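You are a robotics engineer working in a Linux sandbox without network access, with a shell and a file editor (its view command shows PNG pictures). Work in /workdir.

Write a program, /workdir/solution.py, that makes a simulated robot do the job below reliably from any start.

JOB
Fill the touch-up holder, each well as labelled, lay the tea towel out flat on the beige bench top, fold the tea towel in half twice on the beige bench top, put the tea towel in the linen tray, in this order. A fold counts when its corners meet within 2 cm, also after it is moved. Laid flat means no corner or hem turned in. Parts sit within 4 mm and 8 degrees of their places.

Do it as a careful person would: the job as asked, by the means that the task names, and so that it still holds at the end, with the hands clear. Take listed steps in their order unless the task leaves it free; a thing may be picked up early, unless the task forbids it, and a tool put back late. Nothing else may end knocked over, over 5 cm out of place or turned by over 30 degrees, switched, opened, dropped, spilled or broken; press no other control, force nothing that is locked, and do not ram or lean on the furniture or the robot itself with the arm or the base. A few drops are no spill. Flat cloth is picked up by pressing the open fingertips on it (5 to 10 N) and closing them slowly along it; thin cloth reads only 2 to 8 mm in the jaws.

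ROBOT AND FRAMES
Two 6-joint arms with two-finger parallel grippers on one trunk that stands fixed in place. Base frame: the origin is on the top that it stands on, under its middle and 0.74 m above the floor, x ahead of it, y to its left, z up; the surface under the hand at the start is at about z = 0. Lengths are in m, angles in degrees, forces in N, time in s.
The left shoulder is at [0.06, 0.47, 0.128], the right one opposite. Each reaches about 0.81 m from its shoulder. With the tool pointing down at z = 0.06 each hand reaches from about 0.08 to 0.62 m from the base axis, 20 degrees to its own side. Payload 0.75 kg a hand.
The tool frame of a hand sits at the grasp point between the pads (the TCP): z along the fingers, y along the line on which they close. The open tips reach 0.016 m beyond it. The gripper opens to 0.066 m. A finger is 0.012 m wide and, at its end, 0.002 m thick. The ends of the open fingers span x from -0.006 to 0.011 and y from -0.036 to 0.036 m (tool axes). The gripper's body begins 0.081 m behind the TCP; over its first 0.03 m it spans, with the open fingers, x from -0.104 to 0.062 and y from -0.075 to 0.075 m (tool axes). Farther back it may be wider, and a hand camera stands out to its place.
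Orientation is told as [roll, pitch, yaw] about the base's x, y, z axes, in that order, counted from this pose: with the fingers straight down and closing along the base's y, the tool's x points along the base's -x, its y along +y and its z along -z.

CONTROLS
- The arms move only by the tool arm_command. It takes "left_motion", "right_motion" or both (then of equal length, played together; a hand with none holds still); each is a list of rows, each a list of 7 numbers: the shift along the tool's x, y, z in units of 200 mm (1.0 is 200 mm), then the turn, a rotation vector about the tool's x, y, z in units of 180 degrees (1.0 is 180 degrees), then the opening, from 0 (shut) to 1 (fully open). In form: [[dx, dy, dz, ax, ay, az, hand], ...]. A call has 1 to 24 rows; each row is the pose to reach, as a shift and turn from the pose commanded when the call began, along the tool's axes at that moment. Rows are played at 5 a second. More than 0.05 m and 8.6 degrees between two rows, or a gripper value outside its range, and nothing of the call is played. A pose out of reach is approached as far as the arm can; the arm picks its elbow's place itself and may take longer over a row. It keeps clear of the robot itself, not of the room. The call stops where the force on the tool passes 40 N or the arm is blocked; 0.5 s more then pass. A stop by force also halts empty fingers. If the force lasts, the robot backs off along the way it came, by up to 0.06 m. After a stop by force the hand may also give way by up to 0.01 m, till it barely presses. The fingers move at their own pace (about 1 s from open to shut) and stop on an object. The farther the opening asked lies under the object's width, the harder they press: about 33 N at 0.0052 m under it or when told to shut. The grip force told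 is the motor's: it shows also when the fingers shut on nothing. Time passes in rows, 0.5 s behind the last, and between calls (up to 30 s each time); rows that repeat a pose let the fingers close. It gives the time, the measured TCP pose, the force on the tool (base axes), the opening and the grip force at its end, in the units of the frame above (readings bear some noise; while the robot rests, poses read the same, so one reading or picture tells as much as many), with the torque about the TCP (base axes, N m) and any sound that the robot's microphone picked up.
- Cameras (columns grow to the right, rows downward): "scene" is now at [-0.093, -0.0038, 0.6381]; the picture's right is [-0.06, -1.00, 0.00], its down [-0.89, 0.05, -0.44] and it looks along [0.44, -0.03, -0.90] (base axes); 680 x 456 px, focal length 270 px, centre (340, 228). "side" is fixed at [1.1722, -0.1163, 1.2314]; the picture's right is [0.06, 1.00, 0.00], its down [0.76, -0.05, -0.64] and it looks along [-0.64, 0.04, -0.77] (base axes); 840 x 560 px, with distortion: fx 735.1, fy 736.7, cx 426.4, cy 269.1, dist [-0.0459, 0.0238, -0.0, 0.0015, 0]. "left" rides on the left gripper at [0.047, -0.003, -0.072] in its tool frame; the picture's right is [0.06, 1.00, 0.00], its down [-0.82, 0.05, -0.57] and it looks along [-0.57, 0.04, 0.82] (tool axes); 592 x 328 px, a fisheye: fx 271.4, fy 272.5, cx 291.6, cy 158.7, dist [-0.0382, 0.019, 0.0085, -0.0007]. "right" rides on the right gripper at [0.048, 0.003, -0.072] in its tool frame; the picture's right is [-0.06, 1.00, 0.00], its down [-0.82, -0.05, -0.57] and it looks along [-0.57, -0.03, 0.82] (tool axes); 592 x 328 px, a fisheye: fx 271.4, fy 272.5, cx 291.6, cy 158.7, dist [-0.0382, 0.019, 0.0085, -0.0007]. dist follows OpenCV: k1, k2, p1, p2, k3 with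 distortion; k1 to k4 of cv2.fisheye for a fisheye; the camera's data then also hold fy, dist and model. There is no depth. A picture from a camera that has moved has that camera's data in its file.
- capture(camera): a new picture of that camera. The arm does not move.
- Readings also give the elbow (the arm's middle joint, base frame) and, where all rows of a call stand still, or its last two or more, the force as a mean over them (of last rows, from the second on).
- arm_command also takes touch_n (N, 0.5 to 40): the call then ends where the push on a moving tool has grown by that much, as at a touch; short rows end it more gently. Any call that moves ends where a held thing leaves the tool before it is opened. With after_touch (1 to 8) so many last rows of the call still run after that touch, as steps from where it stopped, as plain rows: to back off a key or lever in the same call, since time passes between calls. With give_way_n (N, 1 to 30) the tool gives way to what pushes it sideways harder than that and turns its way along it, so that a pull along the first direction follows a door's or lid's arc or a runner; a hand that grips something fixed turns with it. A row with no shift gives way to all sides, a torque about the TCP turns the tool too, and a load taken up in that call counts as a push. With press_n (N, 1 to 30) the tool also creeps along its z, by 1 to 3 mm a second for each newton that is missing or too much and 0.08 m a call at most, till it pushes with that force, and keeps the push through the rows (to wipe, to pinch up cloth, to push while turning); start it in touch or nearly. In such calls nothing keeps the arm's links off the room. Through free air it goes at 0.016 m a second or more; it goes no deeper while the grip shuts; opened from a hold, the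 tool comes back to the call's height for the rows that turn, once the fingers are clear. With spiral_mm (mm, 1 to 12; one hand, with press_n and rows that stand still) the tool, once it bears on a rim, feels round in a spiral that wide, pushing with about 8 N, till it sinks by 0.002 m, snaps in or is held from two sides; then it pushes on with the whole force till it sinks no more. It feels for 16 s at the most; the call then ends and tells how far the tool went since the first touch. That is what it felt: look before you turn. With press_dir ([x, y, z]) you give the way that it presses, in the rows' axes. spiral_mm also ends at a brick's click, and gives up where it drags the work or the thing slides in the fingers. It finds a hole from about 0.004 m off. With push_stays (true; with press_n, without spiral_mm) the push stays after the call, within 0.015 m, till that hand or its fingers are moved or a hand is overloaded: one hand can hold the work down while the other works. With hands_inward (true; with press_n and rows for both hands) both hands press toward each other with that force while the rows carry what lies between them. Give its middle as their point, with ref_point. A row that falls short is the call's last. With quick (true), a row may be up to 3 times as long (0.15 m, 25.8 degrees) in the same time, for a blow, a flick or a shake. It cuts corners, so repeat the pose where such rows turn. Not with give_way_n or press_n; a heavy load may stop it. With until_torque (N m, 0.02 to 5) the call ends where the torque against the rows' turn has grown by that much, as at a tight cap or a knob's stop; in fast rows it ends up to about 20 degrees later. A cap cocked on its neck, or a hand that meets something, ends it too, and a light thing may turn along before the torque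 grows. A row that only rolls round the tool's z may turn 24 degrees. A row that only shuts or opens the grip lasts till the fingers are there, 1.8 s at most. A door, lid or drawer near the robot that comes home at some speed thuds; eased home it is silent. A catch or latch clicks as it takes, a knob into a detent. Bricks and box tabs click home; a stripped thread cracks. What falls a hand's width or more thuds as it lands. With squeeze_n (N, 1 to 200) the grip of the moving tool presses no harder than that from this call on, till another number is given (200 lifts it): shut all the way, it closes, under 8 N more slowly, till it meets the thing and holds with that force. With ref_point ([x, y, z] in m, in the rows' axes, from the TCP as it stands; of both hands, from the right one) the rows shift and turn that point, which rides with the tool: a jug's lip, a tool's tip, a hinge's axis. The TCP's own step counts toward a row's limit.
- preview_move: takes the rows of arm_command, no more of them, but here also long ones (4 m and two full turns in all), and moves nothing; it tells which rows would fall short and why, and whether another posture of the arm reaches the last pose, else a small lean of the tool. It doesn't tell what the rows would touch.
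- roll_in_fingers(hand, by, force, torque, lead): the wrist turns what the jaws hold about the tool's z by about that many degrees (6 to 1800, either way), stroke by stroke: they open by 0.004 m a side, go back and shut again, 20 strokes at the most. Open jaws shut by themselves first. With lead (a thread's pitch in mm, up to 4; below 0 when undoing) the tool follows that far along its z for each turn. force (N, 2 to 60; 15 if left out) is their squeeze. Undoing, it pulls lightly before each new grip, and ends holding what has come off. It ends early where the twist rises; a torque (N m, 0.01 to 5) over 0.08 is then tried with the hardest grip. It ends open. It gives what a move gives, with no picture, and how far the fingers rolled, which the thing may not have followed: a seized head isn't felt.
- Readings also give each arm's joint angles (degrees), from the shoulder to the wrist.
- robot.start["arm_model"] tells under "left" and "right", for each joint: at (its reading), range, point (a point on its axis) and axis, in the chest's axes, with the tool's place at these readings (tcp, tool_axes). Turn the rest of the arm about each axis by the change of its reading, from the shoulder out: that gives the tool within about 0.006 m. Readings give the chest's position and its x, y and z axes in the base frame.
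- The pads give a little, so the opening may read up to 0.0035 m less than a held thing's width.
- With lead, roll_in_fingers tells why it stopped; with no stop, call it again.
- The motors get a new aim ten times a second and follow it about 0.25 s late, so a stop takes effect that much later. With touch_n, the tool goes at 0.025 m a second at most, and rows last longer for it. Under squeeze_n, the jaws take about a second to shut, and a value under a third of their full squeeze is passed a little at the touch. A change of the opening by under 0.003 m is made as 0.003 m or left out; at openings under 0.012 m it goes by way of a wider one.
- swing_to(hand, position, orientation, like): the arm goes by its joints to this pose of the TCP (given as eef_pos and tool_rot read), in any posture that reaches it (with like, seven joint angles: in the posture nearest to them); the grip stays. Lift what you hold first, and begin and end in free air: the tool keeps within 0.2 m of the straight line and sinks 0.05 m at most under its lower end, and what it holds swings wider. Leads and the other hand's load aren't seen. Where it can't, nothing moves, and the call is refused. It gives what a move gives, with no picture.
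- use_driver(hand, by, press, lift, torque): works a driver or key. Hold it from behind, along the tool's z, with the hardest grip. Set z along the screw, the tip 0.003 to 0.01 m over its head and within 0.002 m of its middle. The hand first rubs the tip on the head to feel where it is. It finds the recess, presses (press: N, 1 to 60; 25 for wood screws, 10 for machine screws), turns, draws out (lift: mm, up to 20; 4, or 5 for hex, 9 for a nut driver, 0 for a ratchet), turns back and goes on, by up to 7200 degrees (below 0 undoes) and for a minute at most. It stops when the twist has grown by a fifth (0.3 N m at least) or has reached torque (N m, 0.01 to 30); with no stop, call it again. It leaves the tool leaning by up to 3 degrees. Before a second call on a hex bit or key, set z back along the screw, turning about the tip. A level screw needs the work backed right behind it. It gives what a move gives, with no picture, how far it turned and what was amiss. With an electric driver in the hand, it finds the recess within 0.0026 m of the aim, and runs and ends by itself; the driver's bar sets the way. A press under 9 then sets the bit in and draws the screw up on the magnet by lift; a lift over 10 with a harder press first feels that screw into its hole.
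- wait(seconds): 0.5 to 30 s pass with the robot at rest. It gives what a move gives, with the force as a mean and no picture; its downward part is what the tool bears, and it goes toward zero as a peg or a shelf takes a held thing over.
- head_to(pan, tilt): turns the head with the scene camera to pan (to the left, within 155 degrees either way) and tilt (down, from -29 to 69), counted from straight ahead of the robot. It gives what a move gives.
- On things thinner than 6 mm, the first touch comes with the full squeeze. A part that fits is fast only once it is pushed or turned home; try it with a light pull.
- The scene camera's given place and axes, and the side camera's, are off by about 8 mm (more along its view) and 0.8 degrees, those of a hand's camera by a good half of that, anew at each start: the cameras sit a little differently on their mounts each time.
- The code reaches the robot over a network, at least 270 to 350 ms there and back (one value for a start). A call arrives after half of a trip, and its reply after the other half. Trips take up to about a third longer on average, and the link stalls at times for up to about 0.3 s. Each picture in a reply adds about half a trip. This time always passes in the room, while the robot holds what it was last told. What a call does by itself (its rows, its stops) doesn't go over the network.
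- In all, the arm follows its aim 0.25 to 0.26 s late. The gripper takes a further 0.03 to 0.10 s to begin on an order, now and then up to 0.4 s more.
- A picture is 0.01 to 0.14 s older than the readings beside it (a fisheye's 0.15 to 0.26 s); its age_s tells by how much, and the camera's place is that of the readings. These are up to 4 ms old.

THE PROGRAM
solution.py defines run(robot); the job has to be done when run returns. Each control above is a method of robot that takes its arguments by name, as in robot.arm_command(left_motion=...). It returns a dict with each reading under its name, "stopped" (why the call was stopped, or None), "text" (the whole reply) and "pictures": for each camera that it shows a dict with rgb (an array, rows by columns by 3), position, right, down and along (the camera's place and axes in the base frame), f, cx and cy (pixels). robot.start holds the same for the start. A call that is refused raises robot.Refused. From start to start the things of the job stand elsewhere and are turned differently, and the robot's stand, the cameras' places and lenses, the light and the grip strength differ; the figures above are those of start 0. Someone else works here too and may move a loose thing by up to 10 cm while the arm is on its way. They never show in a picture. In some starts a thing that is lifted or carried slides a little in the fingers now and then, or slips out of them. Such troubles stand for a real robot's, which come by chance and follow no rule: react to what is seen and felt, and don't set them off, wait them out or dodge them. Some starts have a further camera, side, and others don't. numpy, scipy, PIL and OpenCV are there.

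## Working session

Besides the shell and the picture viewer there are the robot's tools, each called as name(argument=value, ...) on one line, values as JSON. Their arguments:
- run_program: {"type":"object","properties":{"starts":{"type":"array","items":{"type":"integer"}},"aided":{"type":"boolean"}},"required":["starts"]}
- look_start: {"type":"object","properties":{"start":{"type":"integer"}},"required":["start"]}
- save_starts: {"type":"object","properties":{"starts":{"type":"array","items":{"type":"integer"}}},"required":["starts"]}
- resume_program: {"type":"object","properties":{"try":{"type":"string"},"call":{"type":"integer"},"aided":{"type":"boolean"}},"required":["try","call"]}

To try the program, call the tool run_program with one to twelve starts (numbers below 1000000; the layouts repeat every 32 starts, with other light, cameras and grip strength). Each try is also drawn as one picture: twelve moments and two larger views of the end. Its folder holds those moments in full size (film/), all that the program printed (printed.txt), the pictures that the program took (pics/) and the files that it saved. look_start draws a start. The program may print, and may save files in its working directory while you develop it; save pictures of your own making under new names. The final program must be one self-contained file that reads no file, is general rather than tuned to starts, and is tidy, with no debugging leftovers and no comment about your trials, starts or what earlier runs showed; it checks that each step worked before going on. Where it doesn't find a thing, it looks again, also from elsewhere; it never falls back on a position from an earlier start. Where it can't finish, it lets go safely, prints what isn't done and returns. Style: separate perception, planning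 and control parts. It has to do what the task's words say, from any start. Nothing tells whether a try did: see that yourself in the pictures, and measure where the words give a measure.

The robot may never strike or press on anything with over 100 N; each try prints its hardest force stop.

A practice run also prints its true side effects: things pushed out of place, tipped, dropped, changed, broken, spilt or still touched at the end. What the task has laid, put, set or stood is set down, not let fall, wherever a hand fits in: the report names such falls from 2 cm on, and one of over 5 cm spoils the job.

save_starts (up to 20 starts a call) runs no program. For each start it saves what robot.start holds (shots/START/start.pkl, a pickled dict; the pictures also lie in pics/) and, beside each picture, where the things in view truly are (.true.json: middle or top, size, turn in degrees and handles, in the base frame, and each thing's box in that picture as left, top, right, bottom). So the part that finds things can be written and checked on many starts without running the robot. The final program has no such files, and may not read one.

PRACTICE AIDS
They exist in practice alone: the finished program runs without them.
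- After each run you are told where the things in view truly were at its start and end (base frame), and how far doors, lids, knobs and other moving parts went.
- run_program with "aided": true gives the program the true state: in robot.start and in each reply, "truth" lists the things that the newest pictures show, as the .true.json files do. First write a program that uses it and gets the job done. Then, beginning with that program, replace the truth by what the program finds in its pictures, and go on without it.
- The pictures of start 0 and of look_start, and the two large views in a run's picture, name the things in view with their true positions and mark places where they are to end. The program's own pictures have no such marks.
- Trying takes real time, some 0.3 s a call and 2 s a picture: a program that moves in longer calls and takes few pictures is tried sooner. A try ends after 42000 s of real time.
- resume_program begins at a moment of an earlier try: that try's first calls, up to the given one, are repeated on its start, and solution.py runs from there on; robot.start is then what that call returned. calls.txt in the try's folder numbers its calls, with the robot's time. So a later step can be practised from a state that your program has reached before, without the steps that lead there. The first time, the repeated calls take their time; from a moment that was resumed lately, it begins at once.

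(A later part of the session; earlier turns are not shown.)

```bash
cd /workdir && cat src/20_see_base.py; ls dev
```

```text
# ======================================================================================
# Perception: colours, edges and the robot's own body
# ======================================================================================

BENCH_COLOUR = np.array([170.0, 150.0, 112.0], np.float32)
POST_RADIUS = 0.03
FOOT_RADIUS = 0.115


def ring(radius, z, count=16):
    return at(radius * direction(np.arange(count) * 2 * np.pi / count), z)


def box(*axes):
    return np.array(list(itertools.product(*axes)), float)


def finger_parts(gap):
    """Convex parts of the two fingers, as points in the tool frame."""
    sections = [(0.016, -0.003, 0.010, 0.003), (-0.025, -0.016, 0.017, 0.021),
                (-0.045, -0.021, 0.024, 0.040), (-0.081, -0.026, 0.028, 0.044)]
    parts = []
    for side in (-1, 1):
        cuts = [box((x0, x1), (side * gap / 2, side * (gap / 2 + thick)), (z,)) for z, x0, x1, thick in sections]
        parts += [np.vstack(pair) for pair in zip(cuts, cuts[1:])]
    return parts


def hand_parts():
    """Convex parts of the hand behind the fingers: its body, its camera and the wrist."""
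    return [box((-0.104, 0.062), (-0.03, 0.03), (-0.081, -0.135)),
            box((-0.035, 0.035), (-0.078, 0.078), (-0.081, -0.135)),
            box((0.030, 0.070), (-0.022, 0.022), (-0.062, -0.10)),
            box((-0.04, 0.04), (-0.04, 0.04), (-0.135, -0.23))]


def arm_parts(kinematics, joints, gap):
    """Convex parts of an arm from its shoulder outward, in the base frame."""
    elbow, wrist, tool = kinematics.links(joints)
    ball = np.vstack([ring(1.0, 0.0, 8), ring(0.7, 0.7, 8), ring(0.7, -0.7, 8), [UP, -UP]])
    links = [np.vstack([kinematics.shoulder + 0.05 * ball, elbow + 0.055 * ball]),
             np.vstack([elbow + 0.05 * ball, wrist + 0.045 * ball])]
    return links + [placed(tool, part) for part in hand_parts() + finger_parts(gap)]


def block(view, parts, margin=2):
    """Marks these convex bodies, grown by a margin in pixels, as hiding what lies behind."""
    mask = np.zeros_like(view.blocked)
    for part in parts:
        mask |= view.outline_of(part)
    view.blocked |= cv2.dilate(mask, np.ones((2 * margin + 1,) * 2, np.uint8))


def bench_colour_in(view):
    """The bench top's colour in this picture, or None where too little of it shows."""
    rows, cols = np.mgrid[:view.rgb.shape[0]:4, :view.rgb.shape[1]:4]
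    spot = view.on_level(np.stack([cols, rows], -1), 0.0)
    colour = view.rgb[rows, cols].astype(np.float32)
    r, g, b = np.moveaxis(colour, -1, 0)
    on_bench = (spot[..., 0] > -0.03) & (spot[..., 0] < 0.55) & (np.abs(spot[..., 1] + 0.05) < 0.55)
    beige = (g > 0.8 * r) & (g < 1.02 * r) & (b > 0.5 * r) & (b < 0.9 * g) & (r > 70)
    good = on_bench & beige & (view.blocked[rows, cols] == 0)
    if good.sum() < 150:
        return None
    lit = colour[good][r[good] >= np.percentile(r[good], 30)]
    return np.median(lit, axis=0)


def balance(view, bench):
    """Gives the view its colours as they would be if the bench had its standard colour."""
    view.colour = cv2.GaussianBlur(view.rgb.astype(np.float32), (0, 0), 0.6) * (BENCH_COLOUR / bench)


def chromaticity(colour):
    colour = np.asarray(colour, np.float32) + 4.0
    return colour / colour.sum(axis=-1, keepdims=True)


def likeness(colours, colour, hue_tolerance, darkest=0.55, brightest=1.35):
    """From 0 to 1, how well pixels fit a colour under more or less light."""
    hue = length(chromaticity(colours) - chromaticity(colour)) / hue_tolerance
    light = np.log((colours.sum(axis=-1) + 1) / np.sum(colour))
    off = (light - np.clip(light, np.log(darkest), np.log(brightest))) / 0.12
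    return np.exp(-0.5 * (hue ** 2 + off ** 2) ** 2).astype(np.float32)


class Chart:
    """A grid on a level plane, onto which pictures are drawn as seen from straight above."""

    def __init__(self, low, high, cell):
        self.low, self.cell = np.asarray(low, float)[:2], cell
        self.shape = tuple(np.round((np.asarray(high)[:2] - self.low) / cell).astype(int) + 1)
        self.places = self.low + cell * np.stack(np.indices(self.shape), axis=-1)

    @classmethod
    def around(cls, centre, reach, cell):
        reach = cell * np.ceil(reach / cell)
        return cls(np.asarray(centre)[:2] - reach, np.asarray(centre)[:2] + reach, cell)

    def draw(self, view, image, z):
        """The image on this grid at height z, and where the view sees the grid."""
        uv = view.project(at(self.places, z))
        return view.sample(image, uv), view.sees(uv)

    def read(self, grid, xy, order=1):
        index = np.moveaxis((np.asarray(xy)[..., :2] - self.low) / self.cell, -1, 0)
        flat = ndimage.map_coordinates(grid.astype(np.float32), index.reshape(2, -1), order=order)
        return flat.reshape(index.shape[1:])


def blue_tint(colours):
    """How blue pixels are, and how far that blue tends from cyan (0) to violet (1)."""
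    r, g, b = np.moveaxis(chromaticity(colours), -1, 0)
    return b - r, (b - g) / np.maximum(b - r, 0.02)


def find_bench(view):
    """The bench top's far edge (x) and its left edge (y), from the head camera."""
    def edge(low, high, axis):
        chart = Chart(low, high, 0.004)
        steps = []
        for slant in np.radians(np.arange(-3, 3.1, 0.5)):
            middle = chart.places.mean(axis=(0, 1))
            uv = view.project(at(middle + (chart.places - middle) @ about_z(slant)[:2, :2], 0.0))
            colours, seen = np.moveaxis(view.sample(view.colour, uv), axis, 0), np.moveaxis(view.sees(uv), axis, 0)
            beige = likeness(colours[:-4], BENCH_COLOUR, 0.03, 0.55, 1.6) * seen[:-4] * seen[4:]
            step = np.minimum(length(colours[4:] - colours[:-4]), 18.0)
            steps.append((step * beige).mean(axis=1))
        steps = ndimage.uniform_filter1d(np.max(steps, axis=0), 3)
        peaks = (steps == ndimage.maximum_filter1d(steps, 9)) & (steps > 0.75 * steps.max())
        return low[axis] + chart.cell * (peaks.argmax() + 2)

    far = edge((0.40, -0.55), (0.80, 0.55), 0)
    return np.array([far, edge((far - 0.35, 0.48), (far - 0.02, 0.85), 1)])


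def find_edges(view, image, uv, normals, reach):
    """Along each normal, the place within reach (pixels) where the image rises most, and that rise."""
    steps = np.linspace(-1, 1, 33) * (np.broadcast_to(reach, len(uv))[:, None] + 1.5)
    lines = uv[:, None] + steps[..., None] * normals[:, None]
    across = left_of(normals)[:, None]

    def strip(shift):
        return sum(view.sample(image, lines + shift * normals[:, None] + k * across) for k in (-1, 0, 1)) / 3

    rise = strip(1.0) - strip(-1.0)
    if rise.ndim == 3:
        rise = length(rise)
    best = rise[:, 1:-1].argmax(axis=1) + 1
    rows = np.arange(len(uv))
    before, peak, after = rise[rows, best - 1], rise[rows, best], rise[rows, best + 1]
    fraction = np.clip(0.5 * (before - after) / np.minimum(before - 2 * peak + after, -1e-6), -1, 1)
    found = lines[rows, best] + (fraction * (steps[:, 1] - steps[:, 0]))[:, None] * normals
    usable = view.sees(found - 2 * normals) & view.sees(found + 2 * normals) & (peak >= np.maximum(before, after))
    return found, np.where(usable, peak, 0.0)


def fit_edges(view, image, model, spread, reaches, least_rise):
    """Fits a model's edges to a picture.

    model(x) gives pixel positions and the unit normals along which the image rises; spread is how far
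    each parameter is expected to be from zero. Returns x and, for each edge point, whether it fits.
    """
    spread = np.asarray(spread, float)
    x = np.zeros(len(spread))
    for reach in reaches:
        uv, normals = model(x)
        found, rise = find_edges(view, image, uv, normals, reach)
        weight = np.clip(rise / least_rise - 1, 0, 1)
        slopes = np.stack([((model(x + 0.01 * step)[0] - uv) * normals).sum(1) / 0.01
                           for step in np.diag(spread)], axis=1)
        miss = ((found - uv) * normals).sum(1)
        move, scale = np.zeros(len(x)), max(0.5, 0.3 * reach)
        for _ in range(8):
            w = 0.3 * weight / (scale ** 2 + (miss - slopes @ move) ** 2)
            move = np.linalg.solve(slopes.T @ (slopes * w[:, None]) + np.eye(len(x)),
                                   slopes.T @ (w * miss) - x / spread)
        x = x + move * spread
    return x, (weight > 0) & (np.abs(miss - slopes @ move) < 1.2)


def fingertip_edges(gap):
    """Points on the fingertips' outlines in the tool frame, and for each a point just further on."""
    points, onward = [], []
    for side in (-1, 1):
        def corner(x, thick, z):
            return np.array([x, side * (gap / 2 + thick), z])
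        for a, b, count in ((corner(0.009, 0, 0.016), corner(-0.001, 0, 0.016), 6),
                            (corner(0.015, 0.0147, -0.015), corner(0.009, 0.0009, 0.016), 14),
                            (corner(-0.001, 0, 0.016), corner(-0.0147, 0.0034, -0.025), 14)):
            line = a + np.linspace(0.15, 0.85, count)[:, None] * (b - a)
            points.append(line)
            onward.append(line - side * 0.001 * unit(b - a))
    return np.vstack(points), np.vstack(onward)


def find_camera_mount(view, given_mount, gap):
    """A hand camera's true pose in the tool frame, from where the open fingertips show; None if they do not."""
    points, onward = fingertip_edges(gap)
    shade = np.log(cv2.GaussianBlur(view.rgb.astype(np.float32).mean(axis=2), (0, 0), 0.8) + 10)

    def edges(error):
        mount = nudged(given_mount, error)
        uv, ahead = (view.pixels((p - mount.p) @ mount.R) for p in (points, onward))
        return uv, -left_of(unit(ahead - uv))

    shifts = box(*[np.arange(-0.014, 0.0141, 0.001)] * 3)
    uv = view.pixels((points - given_mount.p - shifts[:, None]) @ given_mount.R)
    normals = edges(np.zeros(6))[1]
    rise = view.sample(shade, uv + 3 * normals) - view.sample(shade, uv - 3 * normals)
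    rough = np.append(shifts[np.clip(rise, -0.5, 0.5).mean(axis=1).argmax()], np.zeros(3))
    light = np.exp(shade)
    fine, fits = fit_edges(view, light, lambda x: edges(rough + x), [0.004] * 3 + [0.003] * 3, (4, 3, 2), 6.0)
    return nudged(given_mount, rough + fine) if fits.mean() > 0.6 else None
L.sh
__pycache__
base.py
both.sh
cam.py
cc.py
cc2.py
chir.py
e1.py
e2.py
e3.py
e4.py
e5.py
e_1.py
e_2.py
e_3.py
ed.py
f2.py
f3.py
f4.py
f8.py
fake.py
flat.py
harness.py
lg.sh
mc.py
mh.py
mm.py
mont.py
mr.py
ms.py
ms2.py
mv.py
rel.py
rel2.py
rooms.py
sm.py
sn.py
sol.py
t10.py
t100.py
t11.py
t12.py
t13.py
t14.py
t15.py
t16.py
t17.py
t18.py
t19.py
t20.py
t21.py
t22.py
t23.py
t30.py
t31.py
t32.py
t40.py
t41.py
t42.py
t43.py
t44.py
t45.py
t50.py
t51.py
t52.py
t53.py
t60.py
t7.py
t70.py
t71.py
t72.py
t73.py
t74.py
t8.py
t80.py
t81.py
t82.py
t83.py
t84.py
t9.py
t90.py
t91.py
t92.py
t93.py
t94.py
t95.py
t96.py
t97.py
t98.py
t99.py
t_cross.py
t_init.py
t_mend.py
t_tips.py
t_tray.py
tl.py
unused.py
util.py
z8.py
zoom.py
zoom2.py
```

```bash
cd /workdir && cat src/40_control.py
```

```text
# ======================================================================================
# Control: moving the arms and taking pictures
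# ======================================================================================

ROW_TIME = 0.2
MAX_ROWS = 24
MAX_STEP = 0.045
MAX_TURN = np.radians(8.0)


class Trouble(Exception):
    """A step could not be done."""


@contextlib.contextmanager
def reckoning():
    """Turns a fit or a plan that breaks down on an unforeseen picture into trouble like any other."""
    try:
        yield
    except (ArithmeticError, AttributeError, LookupError, StopIteration, TypeError, ValueError, cv2.error) as error:
        import traceback; log('CRASH', traceback.format_exc())  # dev
        raise Trouble(f"what was seen could not be worked out ({error})") from error


class Arm:
    """One arm's latest readings and the pose that it was last told to take."""

    def __init__(self, side, reply):
        self.side = side
        self.kinematics = Kinematics(side)
        self.note(reply)
        self.command, self.command_known = self.read, False
        self.told_gap = min(self.gap, FULL_GAP)
        self.mount = None

    def note(self, reply):
        def reading(name):
            return np.array(reply[self.side + "_" + name], float)

        R = Rotation.from_euler("xyz", reading("tool_rot"), degrees=True).as_matrix() @ FINGERS_DOWN
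        self.read = Pose(reading("eef_pos"), R)
        self.angles = reading("joint angles")
        self.joints = self.kinematics.from_readings(self.angles)
        self.gap = float(reading("finger_gap"))
        self.force, self.torque = reading("contact_force"), reading("ft_torque")

    @property
    def pose(self):
        """Where the tool truly is."""
        return self.kinematics.true_pose(self.read, self.joints)

    @property
    def aim(self):
        """Where the tool would truly be if it followed its command exactly."""
        return self.kinematics.true_pose(self.command, self.kinematics.inverse(self.command))

    @property
    def tip(self):
        return tip_of(self.pose)

    @property
    def down(self):
        """The way down in the axes of the next call's rows."""
        return (-UP @ self.command.R).tolist()

    def parts(self):
        return arm_parts(self.kinematics, self.joints + self.kinematics.joint_errors, self.gap)

    def rows(self, poses, gaps):
        steps = [relative(self.command, pose) for pose in poses]
        return [[*(step.p / 0.2).tolist(), *(Rotation.from_matrix(step.R).as_rotvec() / np.pi).tolist(),
                 float(np.clip(gap / FULL_GAP, 0, 1))] for step, gap in zip(steps, gaps)]


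def timed(routes, speed):
    """Poses, one a row, along routes of equally many corners that are to be travelled together."""
    def rows_needed(a, b):
        return max(length(b.p - a.p) / min(speed * ROW_TIME, MAX_STEP), length(turn_between(a.R, b.R)) / MAX_TURN)

    needs = np.max([[rows_needed(a, b) for a, b in zip(route, route[1:])] for route in routes], axis=0)
    reached = np.append(0.0, np.cumsum(needs + 1e-6))
    count = int(np.ceil(reached[-1]))
    places = np.interp(np.arange(1, count + 1) / count * reached[-1], reached, np.arange(len(reached)))
    legs = np.minimum(places.astype(int), len(needs) - 1)
    return [[blend(route[leg], route[leg + 1], place - leg) for leg, place in zip(legs, places)] for route in routes]


def shortfall_in(reply):
    """The most by which a row of a call was out of reach; nil if none was."""
    notes = [str(value) for key, value in reply.items() if "out of reach" in key]
    return max([1e-4 * len(notes), *map(float, re.findall(r"short by ([\d.]+) m", " ".join(notes)))])


class Rig:
    """The robot's controls, in true poses."""

    def __init__(self, robot):
        self.robot = robot
        self.left, self.right = self.arms = [Arm(side, robot.start) for side in ("left", "right")]
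        self.head_mount = Pose(np.zeros(3), np.eye(3))
        self.bench_colours = defaultdict(list)
        DEV['robot'] = robot; DEV['rig'] = self  # dev

    def call(self, control, **arguments):
        DEV['calls'] += 1  # dev
        try:
            reply = getattr(self.robot, control)(**arguments)
        except self.robot.Refused as refusal:
            log('   REFUSED', control, refusal)  # dev
            raise Trouble(f"the robot refused a call: {refusal}") from None
        if "left_eef_pos" in reply:
            for arm in self.arms:
                arm.note(reply)
        DEV['t'] = reply.get('t', DEV['t']); DEV['reply'] = reply  # dev
        if reply.get('truth'): DEV.setdefault('truth', {}).update({t['name']: t for t in reply['truth']})  # dev
        if reply['stopped']: log('   stopped:', reply['stopped'])  # dev
        return reply

    def play(self, tracks, gaps, **options):
        """Plays each arm's poses (as read) with its openings; returns why it stopped early, if it did."""
        tracks = {arm: [arm.kinematics.within_reach(pose) for pose in poses] for arm, poses in tracks.items()}
        count = len(next(iter(tracks.values())))
        size = int(np.ceil(count / np.ceil(count / MAX_ROWS)))
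        for first in range(0, count, size):
            part = slice(first, first + size)
            motions = {arm.side + "_motion": arm.rows(poses[part], gaps[arm][part]) for arm, poses in tracks.items()}
            reply = self.call("arm_command", **motions, **options)
            short = shortfall_in(reply)
            stopped = reply["stopped"] or ("out of reach" if short > 0.012 else None)
            if short: log('   SHORT', [v for k, v in reply.items() if 'out of reach' in k])  # dev
            for arm, poses in tracks.items():
                arm.command, arm.told_gap = poses[part][-1], gaps[arm][part][-1]
                arm.command_known &= not short
                if stopped or "press_n" in options:
                    arm.command, arm.command_known = arm.read, False
            if stopped:
                return stopped
        return None

    def travel(self, routes, speed=0.22, gap=None, rest=0, **options):
        """Takes each arm through its true poses; rest rows at the end stand still."""
        tracks = timed([[arm.command] + [arm.kinematics.read_pose(pose) for pose in route]
                        for arm, route in routes.items()], speed)
        tracks = {arm: track + track[-1:] * rest for arm, track in zip(routes, tracks)}
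        gaps = {arm: [arm.told_gap if gap is None else gap] * len(track) for arm, track in tracks.items()}
        return self.play(tracks, gaps, **options)

    def move(self, arm, *route, **options):
        return self.travel({arm: route}, **options)

    def shift(self, arm, offset, **options):
        """Moves the command by an offset in base axes."""
        aim = arm.aim
        return self.move(arm, Pose(aim.p + offset, aim.R), **options)

    def home_in(self, arm, goal, **options):
        """Moves so that the tool itself comes to the goal, if it trails its command as it does now."""
        aim, pose = arm.aim, arm.pose
        return self.move(arm, Pose(goal.p + aim.p - pose.p, aim.R @ pose.R.T @ goal.R), **options)

    def grip(self, arms, gap, rows=1, **options):
        """Takes the fingers to a gap, evenly over some rows."""
        gaps = {arm: np.linspace(min(arm.gap, FULL_GAP), gap, rows + 1)[1:] for arm in arms}
        return self.play({arm: [arm.command] * rows for arm in arms}, gaps, **options)

    def swing(self, arm, pose):
        """Goes to a nearby pose by the joints and with the elbow up, which also makes the command known again."""
        read = arm.kinematics.within_reach(arm.kinematics.read_pose(pose))
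        like = arm.angles if arm.joints[2] > 0.3 else arm.kinematics.to_readings(arm.kinematics.inverse(read))
        orientation = Rotation.from_matrix(read.R @ FINGERS_DOWN).as_euler("xyz", degrees=True)
        stopped = self.call("swing_to", hand=arm.side, position=read.p.tolist(), orientation=orientation.tolist(),
                            like=like.tolist())["stopped"]
        arm.command, arm.command_known = (arm.read, False) if stopped else (read, True)
        return stopped

    def regain_command(self, arm):
        if not arm.command_known:
            with contextlib.suppress(Trouble):
                self.swing(arm, arm.aim)

    def capture(self, camera):
        return View(self.call("capture", camera=camera)["pictures"][camera])

    def _balanced(self, view, camera, bare_bench):
        """Sets a view's colours by the bench in it if that lies bare, or else by the camera's earlier pictures."""
        earlier = self.bench_colours[camera]
        bench = bench_colour_in(view) if bare_bench or not earlier else None
        if bench is None:
            bench = np.median(earlier or [BENCH_COLOUR], axis=0)
        else:
            earlier.append(bench)
        balance(view, bench)
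        DEV['view'] = view  # dev
        return view

    def glance(self, arm, bare_bench):
        """A picture from an arm's hand camera, with its own fingers marked as in the way."""
        view = self.capture(arm.side)
        view.pose = compose(arm.pose, arm.mount or relative(arm.read, view.given))
        block(view, [placed(arm.pose, part) for part in finger_parts(arm.gap)], margin=4)
        return self._balanced(view, arm.side, bare_bench)

    def look(self, arm, bare_bench=True):
        """The same with the other arm marked too."""
        view = self.glance(arm, bare_bench)
        block(view, self.other(arm).parts())
        return view

    def overview(self, bare_bench=True):
        """A picture from the head camera, with the arms marked as in the way."""
        view = self.capture("scene")
        view.pose = compose(view.given, self.head_mount)
        block(view, self.left.parts() + self.right.parts())
        return self._balanced(view, "scene", bare_bench)

    def other(self, arm):
        return self.right if arm is self.left else self.left
```

```bash
cd /workdir && cat dev/flat.py dev/t_tray.py; sed -n 1,60p dev/util.py; grep -n "capture" runs/102_start103/calls.txt | grep scene | head -30; sed -n 536,545p runs/102_start103/calls.txt | cut -c1-600; cat runs/102_start103/pics/598_scene.json
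```

```text
import glob,sys,cv2,numpy as np
ims=[]
for d in sorted(glob.glob('/workdir/runs/'+sys.argv[1])):
    rows=[]
    for f in sorted(glob.glob(d+'/pics/*_scene.png'),key=lambda f:int(f.split('/')[-1].split('_')[0])):
        im=cv2.imread(f); c=im[90:330,225:620].astype(int); m=((c[...,0]-c[...,2])>12).astype(np.uint8)
        m=cv2.morphologyEx(m,cv2.MORPH_CLOSE,np.ones((7,7))); n,l,st,ce=cv2.connectedComponentsWithStats(m)
        if n>1: i=1+st[1:,4].argmax(); rows.append((f,st[i,4],ce[i]+(225,90)))
    top=max(r[1] for r in rows); f,a,c=[r for r in rows if r[1]>0.7*top][-1]
    x,y=int(c[0]),int(c[1]); im=cv2.resize(cv2.imread(f)[y-72:y+72,x-115:x+115],None,fx=2,fy=2,interpolation=cv2.INTER_CUBIC)
    cv2.putText(im,d[-3:]+' '+f.split('/')[-1],(2,12),0,0.45,(0,0,255),1); ims.append(im)
ims+=[np.zeros_like(ims[0])]*(-len(ims)%3)
cv2.imwrite('/workdir/tmp/a.png',np.vstack([np.hstack(ims[i:i+3]) for i in range(0,len(ims),3)]))
from util import *
ims=[]
for s in range(0,32):
    st,th=start(s); v=View(st['pictures']['scene']); b=bench_colour_in(v); balance(v,b)
    t=th.get('linen tray') or th.get('tray'); p=np.array(t.get('centre') or t.get('top')); u,w=v.project(p).astype(int); im=np.clip(v.colour,0,255).astype(np.uint8)[max(w-70,0):w+70,u-85:u+85]
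    if s%2==0: ims.append(im)
    print(s,{k:{a:b for a,b in x.items() if a not in('box','name')} for k,x in th.items() if 'tray' in k},th['beige bench top']['top'],v.colour[w,u].round())
montage(ims,4,scale=2)
import sys; sys.path.insert(0,'/workdir/dev')
from sol import *
import json,glob
NAMES=['cleaner bottle', 'swab tube', 'cavity paint pot', 'primer pot', 'thinner bottle', 'polish jar', 'grease pot', 'brush tube', 'sanding paste pot']
def start(s):
    st=pickle.load(open(f'/workdir/shots/{s}/start.pkl','rb')); th={}
    for f in glob.glob(f'/workdir/shots/{s}/pics/*.true.json'):
        for t in json.load(open(f))['things']: th[t['name']]=t
    return st,th
def rpy(v): return Rotation.from_euler('xyz',v,degrees=True).as_matrix()@FINGERS_DOWN
def montage(ims,cols,path='/workdir/tmp/a.png',scale=1,bgr=False):
    ims=[np.ascontiguousarray(i if i.ndim==3 else np.dstack([i]*3)) for i in ims]
    H=max(i.shape[0] for i in ims); W=max(i.shape[1] for i in ims)
    ims=[np.pad(i,((0,H-i.shape[0]),(0,W-i.shape[1]),(0,0))) for i in ims]
    while len(ims)%cols: ims.append(ims[0]*0)
    M=np.vstack([np.hstack(ims[i:i+cols]) for i in range(0,len(ims),cols)])
    if scale!=1: M=cv2.resize(M,None,fx=scale,fy=scale,interpolation=cv2.INTER_AREA if scale<1 else cv2.INTER_CUBIC)
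    cv2.imwrite(path,M if bgr else M[...,::-1])
def mkview(d):
    v=View.__new__(View)
    for k,x in d.items(): setattr(v,k,Pose(*x) if isinstance(x,tuple) else x)
    b=bench_colour_in(v); balance(v,BENCH_COLOUR if b is None else b); return v
KN={k.name:k for k in KINDS}
def picfile(run,call):
    """file of the picture taken by a call (as numbered in calls.txt)"""
    import glob,os
    caps=[int(l.split()[0]) for l in open(f'/workdir/runs/{run}/calls.txt') if l.split()[-1]=='capture']
    fs=sorted((f for f in glob.glob(f'/workdir/runs/{run}/pics/*.png') if not os.path.basename(f).startswith('000')),key=lambda f:int(os.path.basename(f).split('_')[0]))
    return fs[caps.index(call)] if len(fs)==len(caps) else fs[caps.index(call)-len(caps)]
536 999.3 s capture
537 1003.2 s arm_command
538 1003.6 s capture
539 1008.3 s arm_command
540 1009.6 s arm_command
541 1011.5 s arm_command
542 1013.0 s arm_command
543 1015.4 s arm_command
544 1017.9 s arm_command
545 1020.4 s arm_command
{"position": [-0.0907, 0.0, 0.64], "right": [-0.0001, -1.0, 0.0], "down": [-0.8829, 0.0001, -0.4696], "along": [0.4696, -0.0001, -0.8829], "f": 299.1, "cx": 340.0, "cy": 228.0, "age_s": 0.114}
```

```bash
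cd /workdir && cat src/31_plan_towel.py
```

```text
# ======================================================================================
# Planning: where the hands go with the towel
# ======================================================================================

Hand = namedtuple("Hand", "kinematics pose")
LEAST_ROOM = 0.008
HOVER = 0.035
OVERHANG = 0.04


class Room(Obstacles):
    """The filled holder, the tray and the robot's stand; lane is the y of the free way between holder and tray."""

    def __init__(self, arms, holder, tray, far_edge):
        super().__init__(arms, holder, {kind: seat_in(holder, kind) for kind in KINDS})
        self.tray, self.far_edge = tray, far_edge
        self.holder_edge = holder_parts(holder)[0][:, 1].min()
        self.lane = (self.holder_edge + tray_parts(tray)[0][:, 1].max()) / 2 - 0.005

    def clearance(self, points):
        local = (points - self.tray.p) @ self.tray.R
        from_rim = np.abs((np.abs(local[:, :2]) - TRAY_HALF).max(axis=1)) - 0.002
        from_tray = np.hypot(np.maximum(from_rim, 0), np.maximum(local[:, 2] - TRAY_HEIGHT, 0))
        return min(super().clearance(points), from_tray.min())

    def in_tray(self, points, inset=0.0):
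        local = (at(points, 0.0) - self.tray.p) @ self.tray.R
        return (np.abs(local[..., :2]) < TRAY_HALF - inset).all(axis=-1)

    def for_hand(self, kinematics, pose, gap):
        """The clearance of a hand from the obstacles, of its body from the bench and of its arm from the post."""
        return min(self.clearance(placed(pose, hand_skin(round(gap, 3)))),
                   placed(pose, np.vstack(hand_parts()))[:, 2].min(),
                   length(link_points(kinematics, pose)[:, :2]).min() - POST_RADIUS - 0.04)

    def for_route(self, kinematics, route, gap=0.0, margin=0.05):
        """The least clearance along a route; below zero where the arm cannot follow it."""
        if any(kinematics.margin(pose) < margin for pose in route):
            return -1.0
        if np.abs(np.diff([kinematics.inverse(pose)[5] for pose in route])).max(initial=0.0) > np.pi:
            return -1.0
        return min(self.for_hand(kinematics, pose, gap) for pose in route)


def link_points(kinematics, pose):
    elbow, wrist, _ = kinematics.links(kinematics.inverse(pose))
    return np.vstack([np.linspace(kinematics.shoulder, elbow, 6), np.linspace(elbow, wrist, 7)])


@functools.lru_cache(maxsize=1)
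def hand_tree():
    return cKDTree(hand_skin(0.04))


def apart(a, b):
    """How far two hands and their arms are from each other, up to a few centimetres."""
    def from_hand(points, hand, reach):
        return min(hand_tree().query((points - hand.pose.p) @ hand.pose.R, distance_upper_bound=reach)[0].min(), reach)

    links_a, links_b = link_points(*a), link_points(*b)
    return min(from_hand(placed(a.pose, hand_skin(0.04)[::3]), b, 0.06),
               from_hand(links_a, b, 0.11) - 0.05, from_hand(links_b, a, 0.11) - 0.05,
               length(links_a[:, None] - links_b).min() - 0.10)


def reaching(kinematics, tip, R):
    """The pose with the fingertips at a point, leaning outward from orientation R as little as the reach allows."""
    axis = at(-left_of(direction(kinematics.azimuth(tip))), 0.0)
    poses = [tool_at(tip, R)]
    for lean in np.arange(0.03, 1.9, 0.03):
        if kinematics.margin(poses[-1]) > 0.13:
            return poses[-1]
        poses.append(tool_at(tip, turn(axis * lean) @ R))
    return max(poses, key=kinematics.margin)


def in_steps(poses, step=0.04):
    """The way from the first pose through the others, in short steps."""
    steps = []
    for a, b in zip(poses, poses[1:]):
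        count = int(max(length(b.p - a.p) / step, length(turn_between(a.R, b.R)) / 0.25)) + 1
        steps += [blend(a, b, t) for t in np.arange(1, count + 1) / count]
    return steps


def plan_transfer(room, hand, goal, gap, other):
    """A route for an empty hand over the cloth and the obstacles, clear of the other hand."""
    kinematics, start = hand

    def lifted(pose, height):
        return reaching(kinematics, at(tip_of(pose), max(height, tip_of(pose)[2])), pose.R)

    def over(height, detour):
        top, end = lifted(start, height), lifted(moved(goal, at(unit(goal.p - other.pose.p) * detour, 0.0)), height)
        first, last = kinematics.inverse(top), kinematics.inverse(end)
        return [kinematics.forward(joints) for joints in np.linspace(first, last, 9)] + [blend(end, goal, 0.5), goal]

    def clearance(route):
        return min(0.035, *(room.for_hand(kinematics, pose, gap) for pose in route[1:-2]),
                   *(apart(Hand(kinematics, pose), other) + 0.01 for pose in route[1:]))

    if length((goal.p - start.p)[:2]) < 0.06 and length(turn_between(start.R, goal.R)) < 0.5:
        return [raised(start, max(start.p[2], min(goal.p[2], start.p[2] + 0.03))), goal]
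    best = None
    for height, detour in itertools.product((0.11, 0.15, 0.20), (0.0, 0.04, 0.08)):
        route = over(height, detour)
        free = clearance(route)
        if best is None or free > best[0] + 0.003:
            best = (free, route)
        if free >= 0.035:
            break
    if best[0] < 0.02: log('   tight transfer %.3f' % best[0])  # dev
    return best[1]


def pinch_poses(kinematics, room, spot, across, gap, slack=0):
    """Poses with both fingertips at the height of a spot, closing along a direction give or take some degrees.

    They come with their costs, the cheapest first.
    """
    azimuth = kinematics.azimuth(spot)
    options = []
    for skew, flip, lean in itertools.product(range(-slack, slack + 1, 15), (-90, 90), range(-35, 36, 5)):
        yaw = heading(across) + np.radians(skew + flip)
        cost = np.radians(1.5 * abs(skew) + abs(lean)) + 0.05 * abs(wrap(yaw - azimuth))
        options.append((cost, tool_at(spot, pointing_down(yaw, np.radians(lean)))))
    for cost, pose in sorted(options, key=lambda option: option[0]):
        if room.for_route(kinematics, [pose, moved(pose, 0.06 * UP)], gap, margin=0.11) > LEAST_ROOM:
            yield cost, pose


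def plan_pinch(kinematics, room, spot, across, gap, slack=0, other=None):
    """The best pose for a pinch, or None."""
    poses = (pose for _, pose in pinch_poses(kinematics, room, spot, across, gap, slack))
    return next((pose for pose in poses if other is None or apart(Hand(kinematics, pose), other) > 0.015), None)


def plan_look(kinematics, room, point, yaw, distance):
    """A pose from which the hand camera sees a point from above, at about this yaw or half a turn from it; or None."""
    azimuth = kinematics.azimuth(point)
    yaws = sorted((yaw, yaw + np.pi), key=lambda each: abs(wrap(each - azimuth)) - 0.9 * (each == yaw))
    poses = (looking_at(point, pointing_down(each, lean, azimuth), distance)
             for each in yaws for lean in np.arange(0.0, 1.1, 0.04))
    return next((pose for pose in poses if room.for_route(kinematics, [pose], FULL_GAP, margin=0.08) > 0.02), None)


def holding_route(hand, tips, turned=0.0):
    """Upright poses that take the fingertips through some points while the hand's yaw changes by an angle."""
    kinematics, start = hand
    corners = np.vstack([tip_of(start), tips])
    points = np.vstack([np.linspace(a, b, 4)[1:] for a, b in zip(corners, corners[1:])])
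    first, last = kinematics.azimuth(corners[0]), kinematics.azimuth(corners[-1])
    roll = wrap(yaw_of(start.R) - first)
    rolls = np.linspace(roll, np.clip(roll + turned - wrap(last - first), -2.6, 2.6), len(points) + 1)[1:]
    return [reaching(kinematics, point, pointing_down(kinematics.azimuth(point) + roll))
            for point, roll in zip(points, rolls)]


def plan_hoist(hand):
    """A route that raises the fingertips so high that the other hand fits under the hanging towel."""
    kinematics, start = hand
    low, top = tip_of(start), np.array([0.225, -0.11 * kinematics.mirror, 0.68])
    first, last = kinematics.azimuth(low), kinematics.azimuth(top)
    tips = [low + 0.06 * UP, (low + top) / 2 + 0.04 * UP, top]
    return holding_route(hand, tips, wrap(last - first) - wrap(yaw_of(start.R) - first))


def level_pose(kinematics, point, before=0.0, aside=0.0, dip=0.0):
    """A pose with the fingers about level and the camera under them, at a point or some way before it."""
    R = pointing_down(np.radians(105) * kinematics.mirror, np.pi / 2 - dip)
    return Pose(point + aside * kinematics.mirror * R[:, 1] - at(before * unit(R[:2, 2]), 0.0), R)


def plan_level_look(kinematics, room, point, aside):
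    """A pose for a view toward a point from its own height, or from as much higher as the obstacles ask for."""
    poses = [level_pose(kinematics, point + rise * UP, 0.15, aside, dip=0.14) for rise in np.arange(0, 0.07, 0.005)]
    return next((pose for pose in poses if room.clearance(placed(pose, hand_skin(FULL_GAP))) > 0.035), poses[-1])


def plan_spread(room, hands, span):
    """Routes that bring two holding hands side by side, a span apart and leaning toward each other."""
    routes = []
    for (kinematics, start), side in zip(hands, (1, -1)):
        tip = np.array([0.33, room.lane + side * span / 2, 0.37])
        goal = reaching(kinematics, tip, pointing_down(-side * np.pi / 2, np.interp(span, (0.2, 0.4), (0.8, 0.3))))
        joints = np.linspace(kinematics.inverse(start), kinematics.inverse(goal), 13)[1:]
        tips = np.linspace(tip_of(start), tip, 13)[1:]
        routes.append([tool_at(point, kinematics.forward(q).R) for point, q in zip(tips, joints)])
    return routes


def pair_routes(hands, middles, shares=None):
    """Routes for the left and the right hand on which their middle goes through some points.

    By the given share of the way at each point, the line between them is turned to run along y.
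    """
    line = tip_of(hands[0].pose) - tip_of(hands[1].pose)
    turned = 0.0 if shares is None else wrap(np.pi / 2 - heading(line))
    shares = np.zeros(len(middles)) if shares is None else np.array(shares)
    halves = at(direction(heading(line) + turned * shares) * length(line[:2]) / 2, 0.0)
    return [holding_route(hand, np.array(middles) + side * halves, turned) for hand, side in zip(hands, (1, -1))]


def plan_hem_lift(room, hands, far):
    """Routes that raise a held hem till the towel hangs free: a far hem close to the robot, a near one far from it."""
    middle = (tip_of(hands[0].pose) + tip_of(hands[1].pose))[:2] / 2
    shares, heights = np.array([0.15, 0.4, 0.8, 1.0]), np.array([0.08, 0.17, 0.28, 0.335])
    options = [pair_routes(hands, at(middle + shares[:, None] * ([x, room.lane] - middle), heights), [0.1, 0.4, 0.9, 1])
               for x in ((0.125, 0.145, 0.17) if far else (0.4,))]
    return next((routes for routes in options if pair_clearance(room, hands, routes) > 0.02), options[-1])


def pair_clearance(room, hands, routes):
    return min(room.for_route(hand.kinematics, route[-2:]) for hand, route in zip(hands, routes))


def plan_lay_away(room, hands):
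    """Poses for two hands that lay the hanging towel out away from the robot.

    They sink slowly at first, so that its lower corners slide on the bench and are not turned under.
    """
    first = np.mean([tip_of(hand.pose)[0] for hand in hands])
    course = [(first, 0.262), (0.26, 0.2), (0.36, 0.145), (0.43, 0.09), (0.48, 0.052), (0.5, 0.038)]
    return [route[2::3] for route in pair_routes(hands, [(x, room.lane, z) for x, z in course])]


def plan_overhang(room, hands):
    """Routes that take the hanging towel out beyond the bench's far edge."""
    return pair_routes(hands, [(room.far_edge + OVERHANG, room.lane, 0.335)])


def plan_draw(room, hands, end):
    """Poses for two hands that let the towel down beyond the far edge and draw it back over that edge.

    The edge combs it flat. They stop short of the right arm's foot.
    """
    options = []
    for shift in np.arange(5)[:, None] * [0.015, 0.01]:
        last = end + shift
        middles = [(room.far_edge + OVERHANG, room.lane, 0.2), (room.far_edge + OVERHANG, room.lane, 0.1),
                   (room.far_edge - 0.06, room.lane, 0.075), (0.38, room.lane, 0.07), at(last + [0.06, 0], 0.055),
                   at(last, 0.034)]
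        routes = [route[2::3] for route in pair_routes(hands, middles)]
        options.append((min(pair_clearance(room, hands, routes), 0.014) - 0.02 * shift[0], routes))
    return max(options, key=lambda option: option[0])[1]


RELEASE_GAP = 0.05
Release = namedtuple("Release", "leant shifts")


def plan_release(room, hand, outward):
    """How a hand leans to point a held corner outward, opens away from its lower finger, and strokes on outward."""
    kinematics, start = hand
    for lean, stroke in itertools.product((42, 34, 26, 18), (0.025, 0.0)):
        R = pointing_down(yaw_of(start.R), np.radians(lean), heading(outward))
        leant = tool_at(tip_of(start), reaching(kinematics, tip_of(start) + at(0.03 * outward, 0.015), R).R)
        opened = np.sign(leant.R[:2, 1] @ outward) * leant.R[:, 1] * RELEASE_GAP / 2
        shifts = [opened, opened + at(stroke * outward, 0.0)]
        route = [start, leant] + [moved(leant, shift) for shift in shifts]
        if room.for_route(kinematics, route, RELEASE_GAP) > LEAST_ROOM:
            log('  release lean', lean, stroke)  # dev
            return Release(leant, shifts)
    log('  release upright')  # dev
    return Release(start, [0.01 * UP] * 2)


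Fold = namedtuple("Fold", "hang inset gap gathered press lead off_line drift tolerance least_gaps tilts")
FIRST_FOLD = Fold(hang=0.127, inset=0.016, gap=0.050, gathered=0.0, press=7, lead=0.0, off_line=(0.0045, 0.0045),
                  drift=(0.0, 0.0), tolerance=0.0025, least_gaps=(0.001, 0.001), tilts=(45,))
SECOND_FOLD = Fold(hang=0.197, inset=0.013, gap=0.054, gathered=0.022, press=9, lead=0.012, off_line=(0.005, 0.003),
                   drift=(0.0022, 0.0), tolerance=0.003, least_gaps=(0.0029, 0.001), tilts=(22, 16, 10))
FoldPlan = namedtuple("FoldPlan", "ends pinches base lift overhang lay")


def edge_frame(xy, z, way, tilt=0.0):
    """The frame of a held edge that travels along a way, with the hands leaning ahead of it."""
    return Pose(at(xy, z), about_z(heading(way)) @ about_y(tilt))


def fold_frames(room, fold, end, far_tilt, last_tilt):
    """Frames for a fold's edge: where the cloth hangs free, out beyond the bench's far edge, down, and back."""
    beyond, high = room.far_edge + OVERHANG - 0.01, fold.hang + 0.045
    course = [(0.46, high, 22), (beyond, high, far_tilt), (beyond, 0.08, far_tilt - 14), (beyond - 0.11, 0.072, 22)]
    course += [(0.35, 0.07, 15)] * (fold is FIRST_FOLD)
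    course += [(end[0] + before, z, last_tilt) for before, z in ((0.06, 0.055), (0.015, 0.024), (0.0, 0.014))]
    return [edge_frame((x, end[1]), z, (-1.0, 0.0), np.radians(tilt)) for x, z, tilt in course]


def fold_ends(room, fold):
    """Places where a fold's edge may be laid down: in the lane if it is long, or else between the two arms."""
    if fold is FIRST_FOLD:
        nearest = 0.21 + 0.5 * max(-0.07 - room.lane, 0.0)
        return box((nearest, nearest + 0.025), (room.lane, room.lane + 0.015))
    return box((room.far_edge - fold.hang - 0.04,), min(-0.015, room.holder_edge - 0.17) + np.array([0, 0.012, -0.015]))


def plan_fold(arms, room, fold, ends):
    """How both hands pinch a fold's line near its ends (left, right), lift it and lay it down; None if they cannot."""
    line, middle = unit(ends[0] - ends[1]), ends.mean(axis=0)
    base = edge_frame(middle, 0.001, left_of(line))
    spots = at(ends + fold.inset * np.array([-line, line]), 0.001)
    options = [list(pinch_poses(kinematics, room, spot, left_of(line), fold.gap))
               for kinematics, spot in zip(arms, spots)]
    for end, last_tilt, far_tilt in itertools.product(fold_ends(room, fold), fold.tilts, (54, 60, 48, 66, 42)):
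        hanging, *lay = fold_frames(room, fold, end, far_tilt, last_tilt)
        free = Pose(np.array([middle[0], (middle[1] + end[1]) / 2, fold.hang + 0.075]), blend(base, hanging, 0.3).R)
        lift = [raised(base, 0.03), free, hanging]
        frames = [base] + in_steps([base] + lift + lay, 0.08)
        routes = []
        for kinematics, poses in zip(arms, options):
            own = ((cost, [compose(frame, relative(base, pose)) for frame in frames]) for cost, pose in poses)
            routes.append([(cost, route) for cost, route in own if room.for_route(kinematics, route) > LEAST_ROOM])
        for (_, left), (_, right) in sorted(itertools.product(*routes), key=lambda pair: pair[0][0] + pair[1][0]):
            if all(apart(Hand(arms[0], a), Hand(arms[1], b)) > 0.02 for a, b in zip(left, right)):
                log('   fold plan', far_tilt, last_tilt, end, [np.degrees([np.arccos(min(-g.R[2, 2], 1)), yaw_of(g.R)]).round() for g in (left[0], right[0])], 'room', [round(room.for_route(k, r[3:-3]), 3) for k, r in zip(arms, (left, right))], [round(room.for_route(k, r), 3) for k, r in zip(arms, (left, right))], 'margin', [round(min(map(k.margin, r)), 2) for k, r in zip(arms, (left, right))])  # dev
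                return FoldPlan(ends, (left[0], right[0]), base, in_steps(lift), in_steps([hanging, lay[0]]),
                                in_steps(lay, 0.06))
    return None


def place_for_second_fold(room):
    """Where the once-folded towel lies best: along x, and far enough from the holder for the left hand to lean."""
    return flat_pose((0.31, min(-0.02, room.holder_edge - 0.21)), np.pi)


def plan_slide(kinematics, now, goal, contact, stretch=0.0):
    """Poses for shut fingers that rest on a point of a flat piece and take it along from one pose to another."""
    frames = [now] + in_steps([now, goal], 0.05)
    points = [placed(frame, at(contact * scale, 0.003))
              for scale, frame in zip(np.linspace(1, 1 + stretch, len(frames)), frames)]
    turned = np.linspace(0, turn_between(now.R, goal.R)[2], len(frames))
    first, last = kinematics.azimuth(points[0]), kinematics.azimuth(points[-1])
    yaw = first + wrap(last - first - turned[-1]) / 2
    return [reaching(kinematics, point, pointing_down(yaw + angle)) for point, angle in zip(points, turned)]


SCOOP_GAP = 0.04
SCOOP_TILT = np.radians(45)
Scoop = namedtuple("Scoop", "before under shut")


def plan_scoop(kinematics, room, nose, outward):
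    """How the lower finger slides on the bench under a fold's edge and the upper one shuts on it; or None."""
    yaw = min((heading(outward) + side * np.pi / 2 for side in (-1, 1)),
              key=lambda yaw: abs(wrap(yaw - kinematics.azimuth(nose))))
    R = pointing_down(yaw, SCOOP_TILT, heading(-outward))
    to_lower_tip = -np.sign(R[2, 1]) * R[:, 1] * SCOOP_GAP / 2
    before, under = (tool_at(at(nose + ahead * outward, 0.0) - to_lower_tip, R) for ahead in (0.02, -0.022))
    fits = room.for_route(kinematics, [moved(before, 0.06 * UP), before, under], SCOOP_GAP, margin=0.1) > 0.012
    return Scoop(before, under, moved(under, to_lower_tip)) if fits else None


def plan_carry(hand, tray, outward):
    """Routes that lift a scooped packet, take it beyond the tray's far rim, and lay it in over that rim."""
    kinematics, start = hand
    nose, hang, way = tip_of(start)[:2], SECOND_FOLD.hang, -tray.R[:2, 0]
    hold = relative(edge_frame(nose, tip_of(start)[2], outward, SCOOP_TILT), start)
    rim = tray.p[:2] - TRAY_HALF[0] * way

    def pose(xy, z, way):
        poses = [compose(edge_frame(xy, z, way, tilt), hold) for tilt in np.radians(np.arange(22, 61, 4))]
        return next((pose for pose in poses if kinematics.margin(moved(pose, 0.02 * UP)) > 0.1), poses[-1])

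    high = hang + 0.075
    lift = [moved(start, 0.025 * UP)] + [pose(nose - back * outward, z, outward)
                                         for back, z in ((0.03, 0.12), (0.09, hang), (0.11, high))]
    course = [(-0.045, hang + 0.012), (0.02, hang + 0.012), (0.055, hang - 0.003), (0.085, hang - 0.038),
              (0.107, hang - 0.072), (0.14, hang - 0.095), (0.2, 0.056), (TRAY_HALF[0] + 0.088, 0.022)]
    return lift, pose(rim - 0.045 * way, high, way), [pose(rim + inside * way, z, way) for inside, z in course]
```

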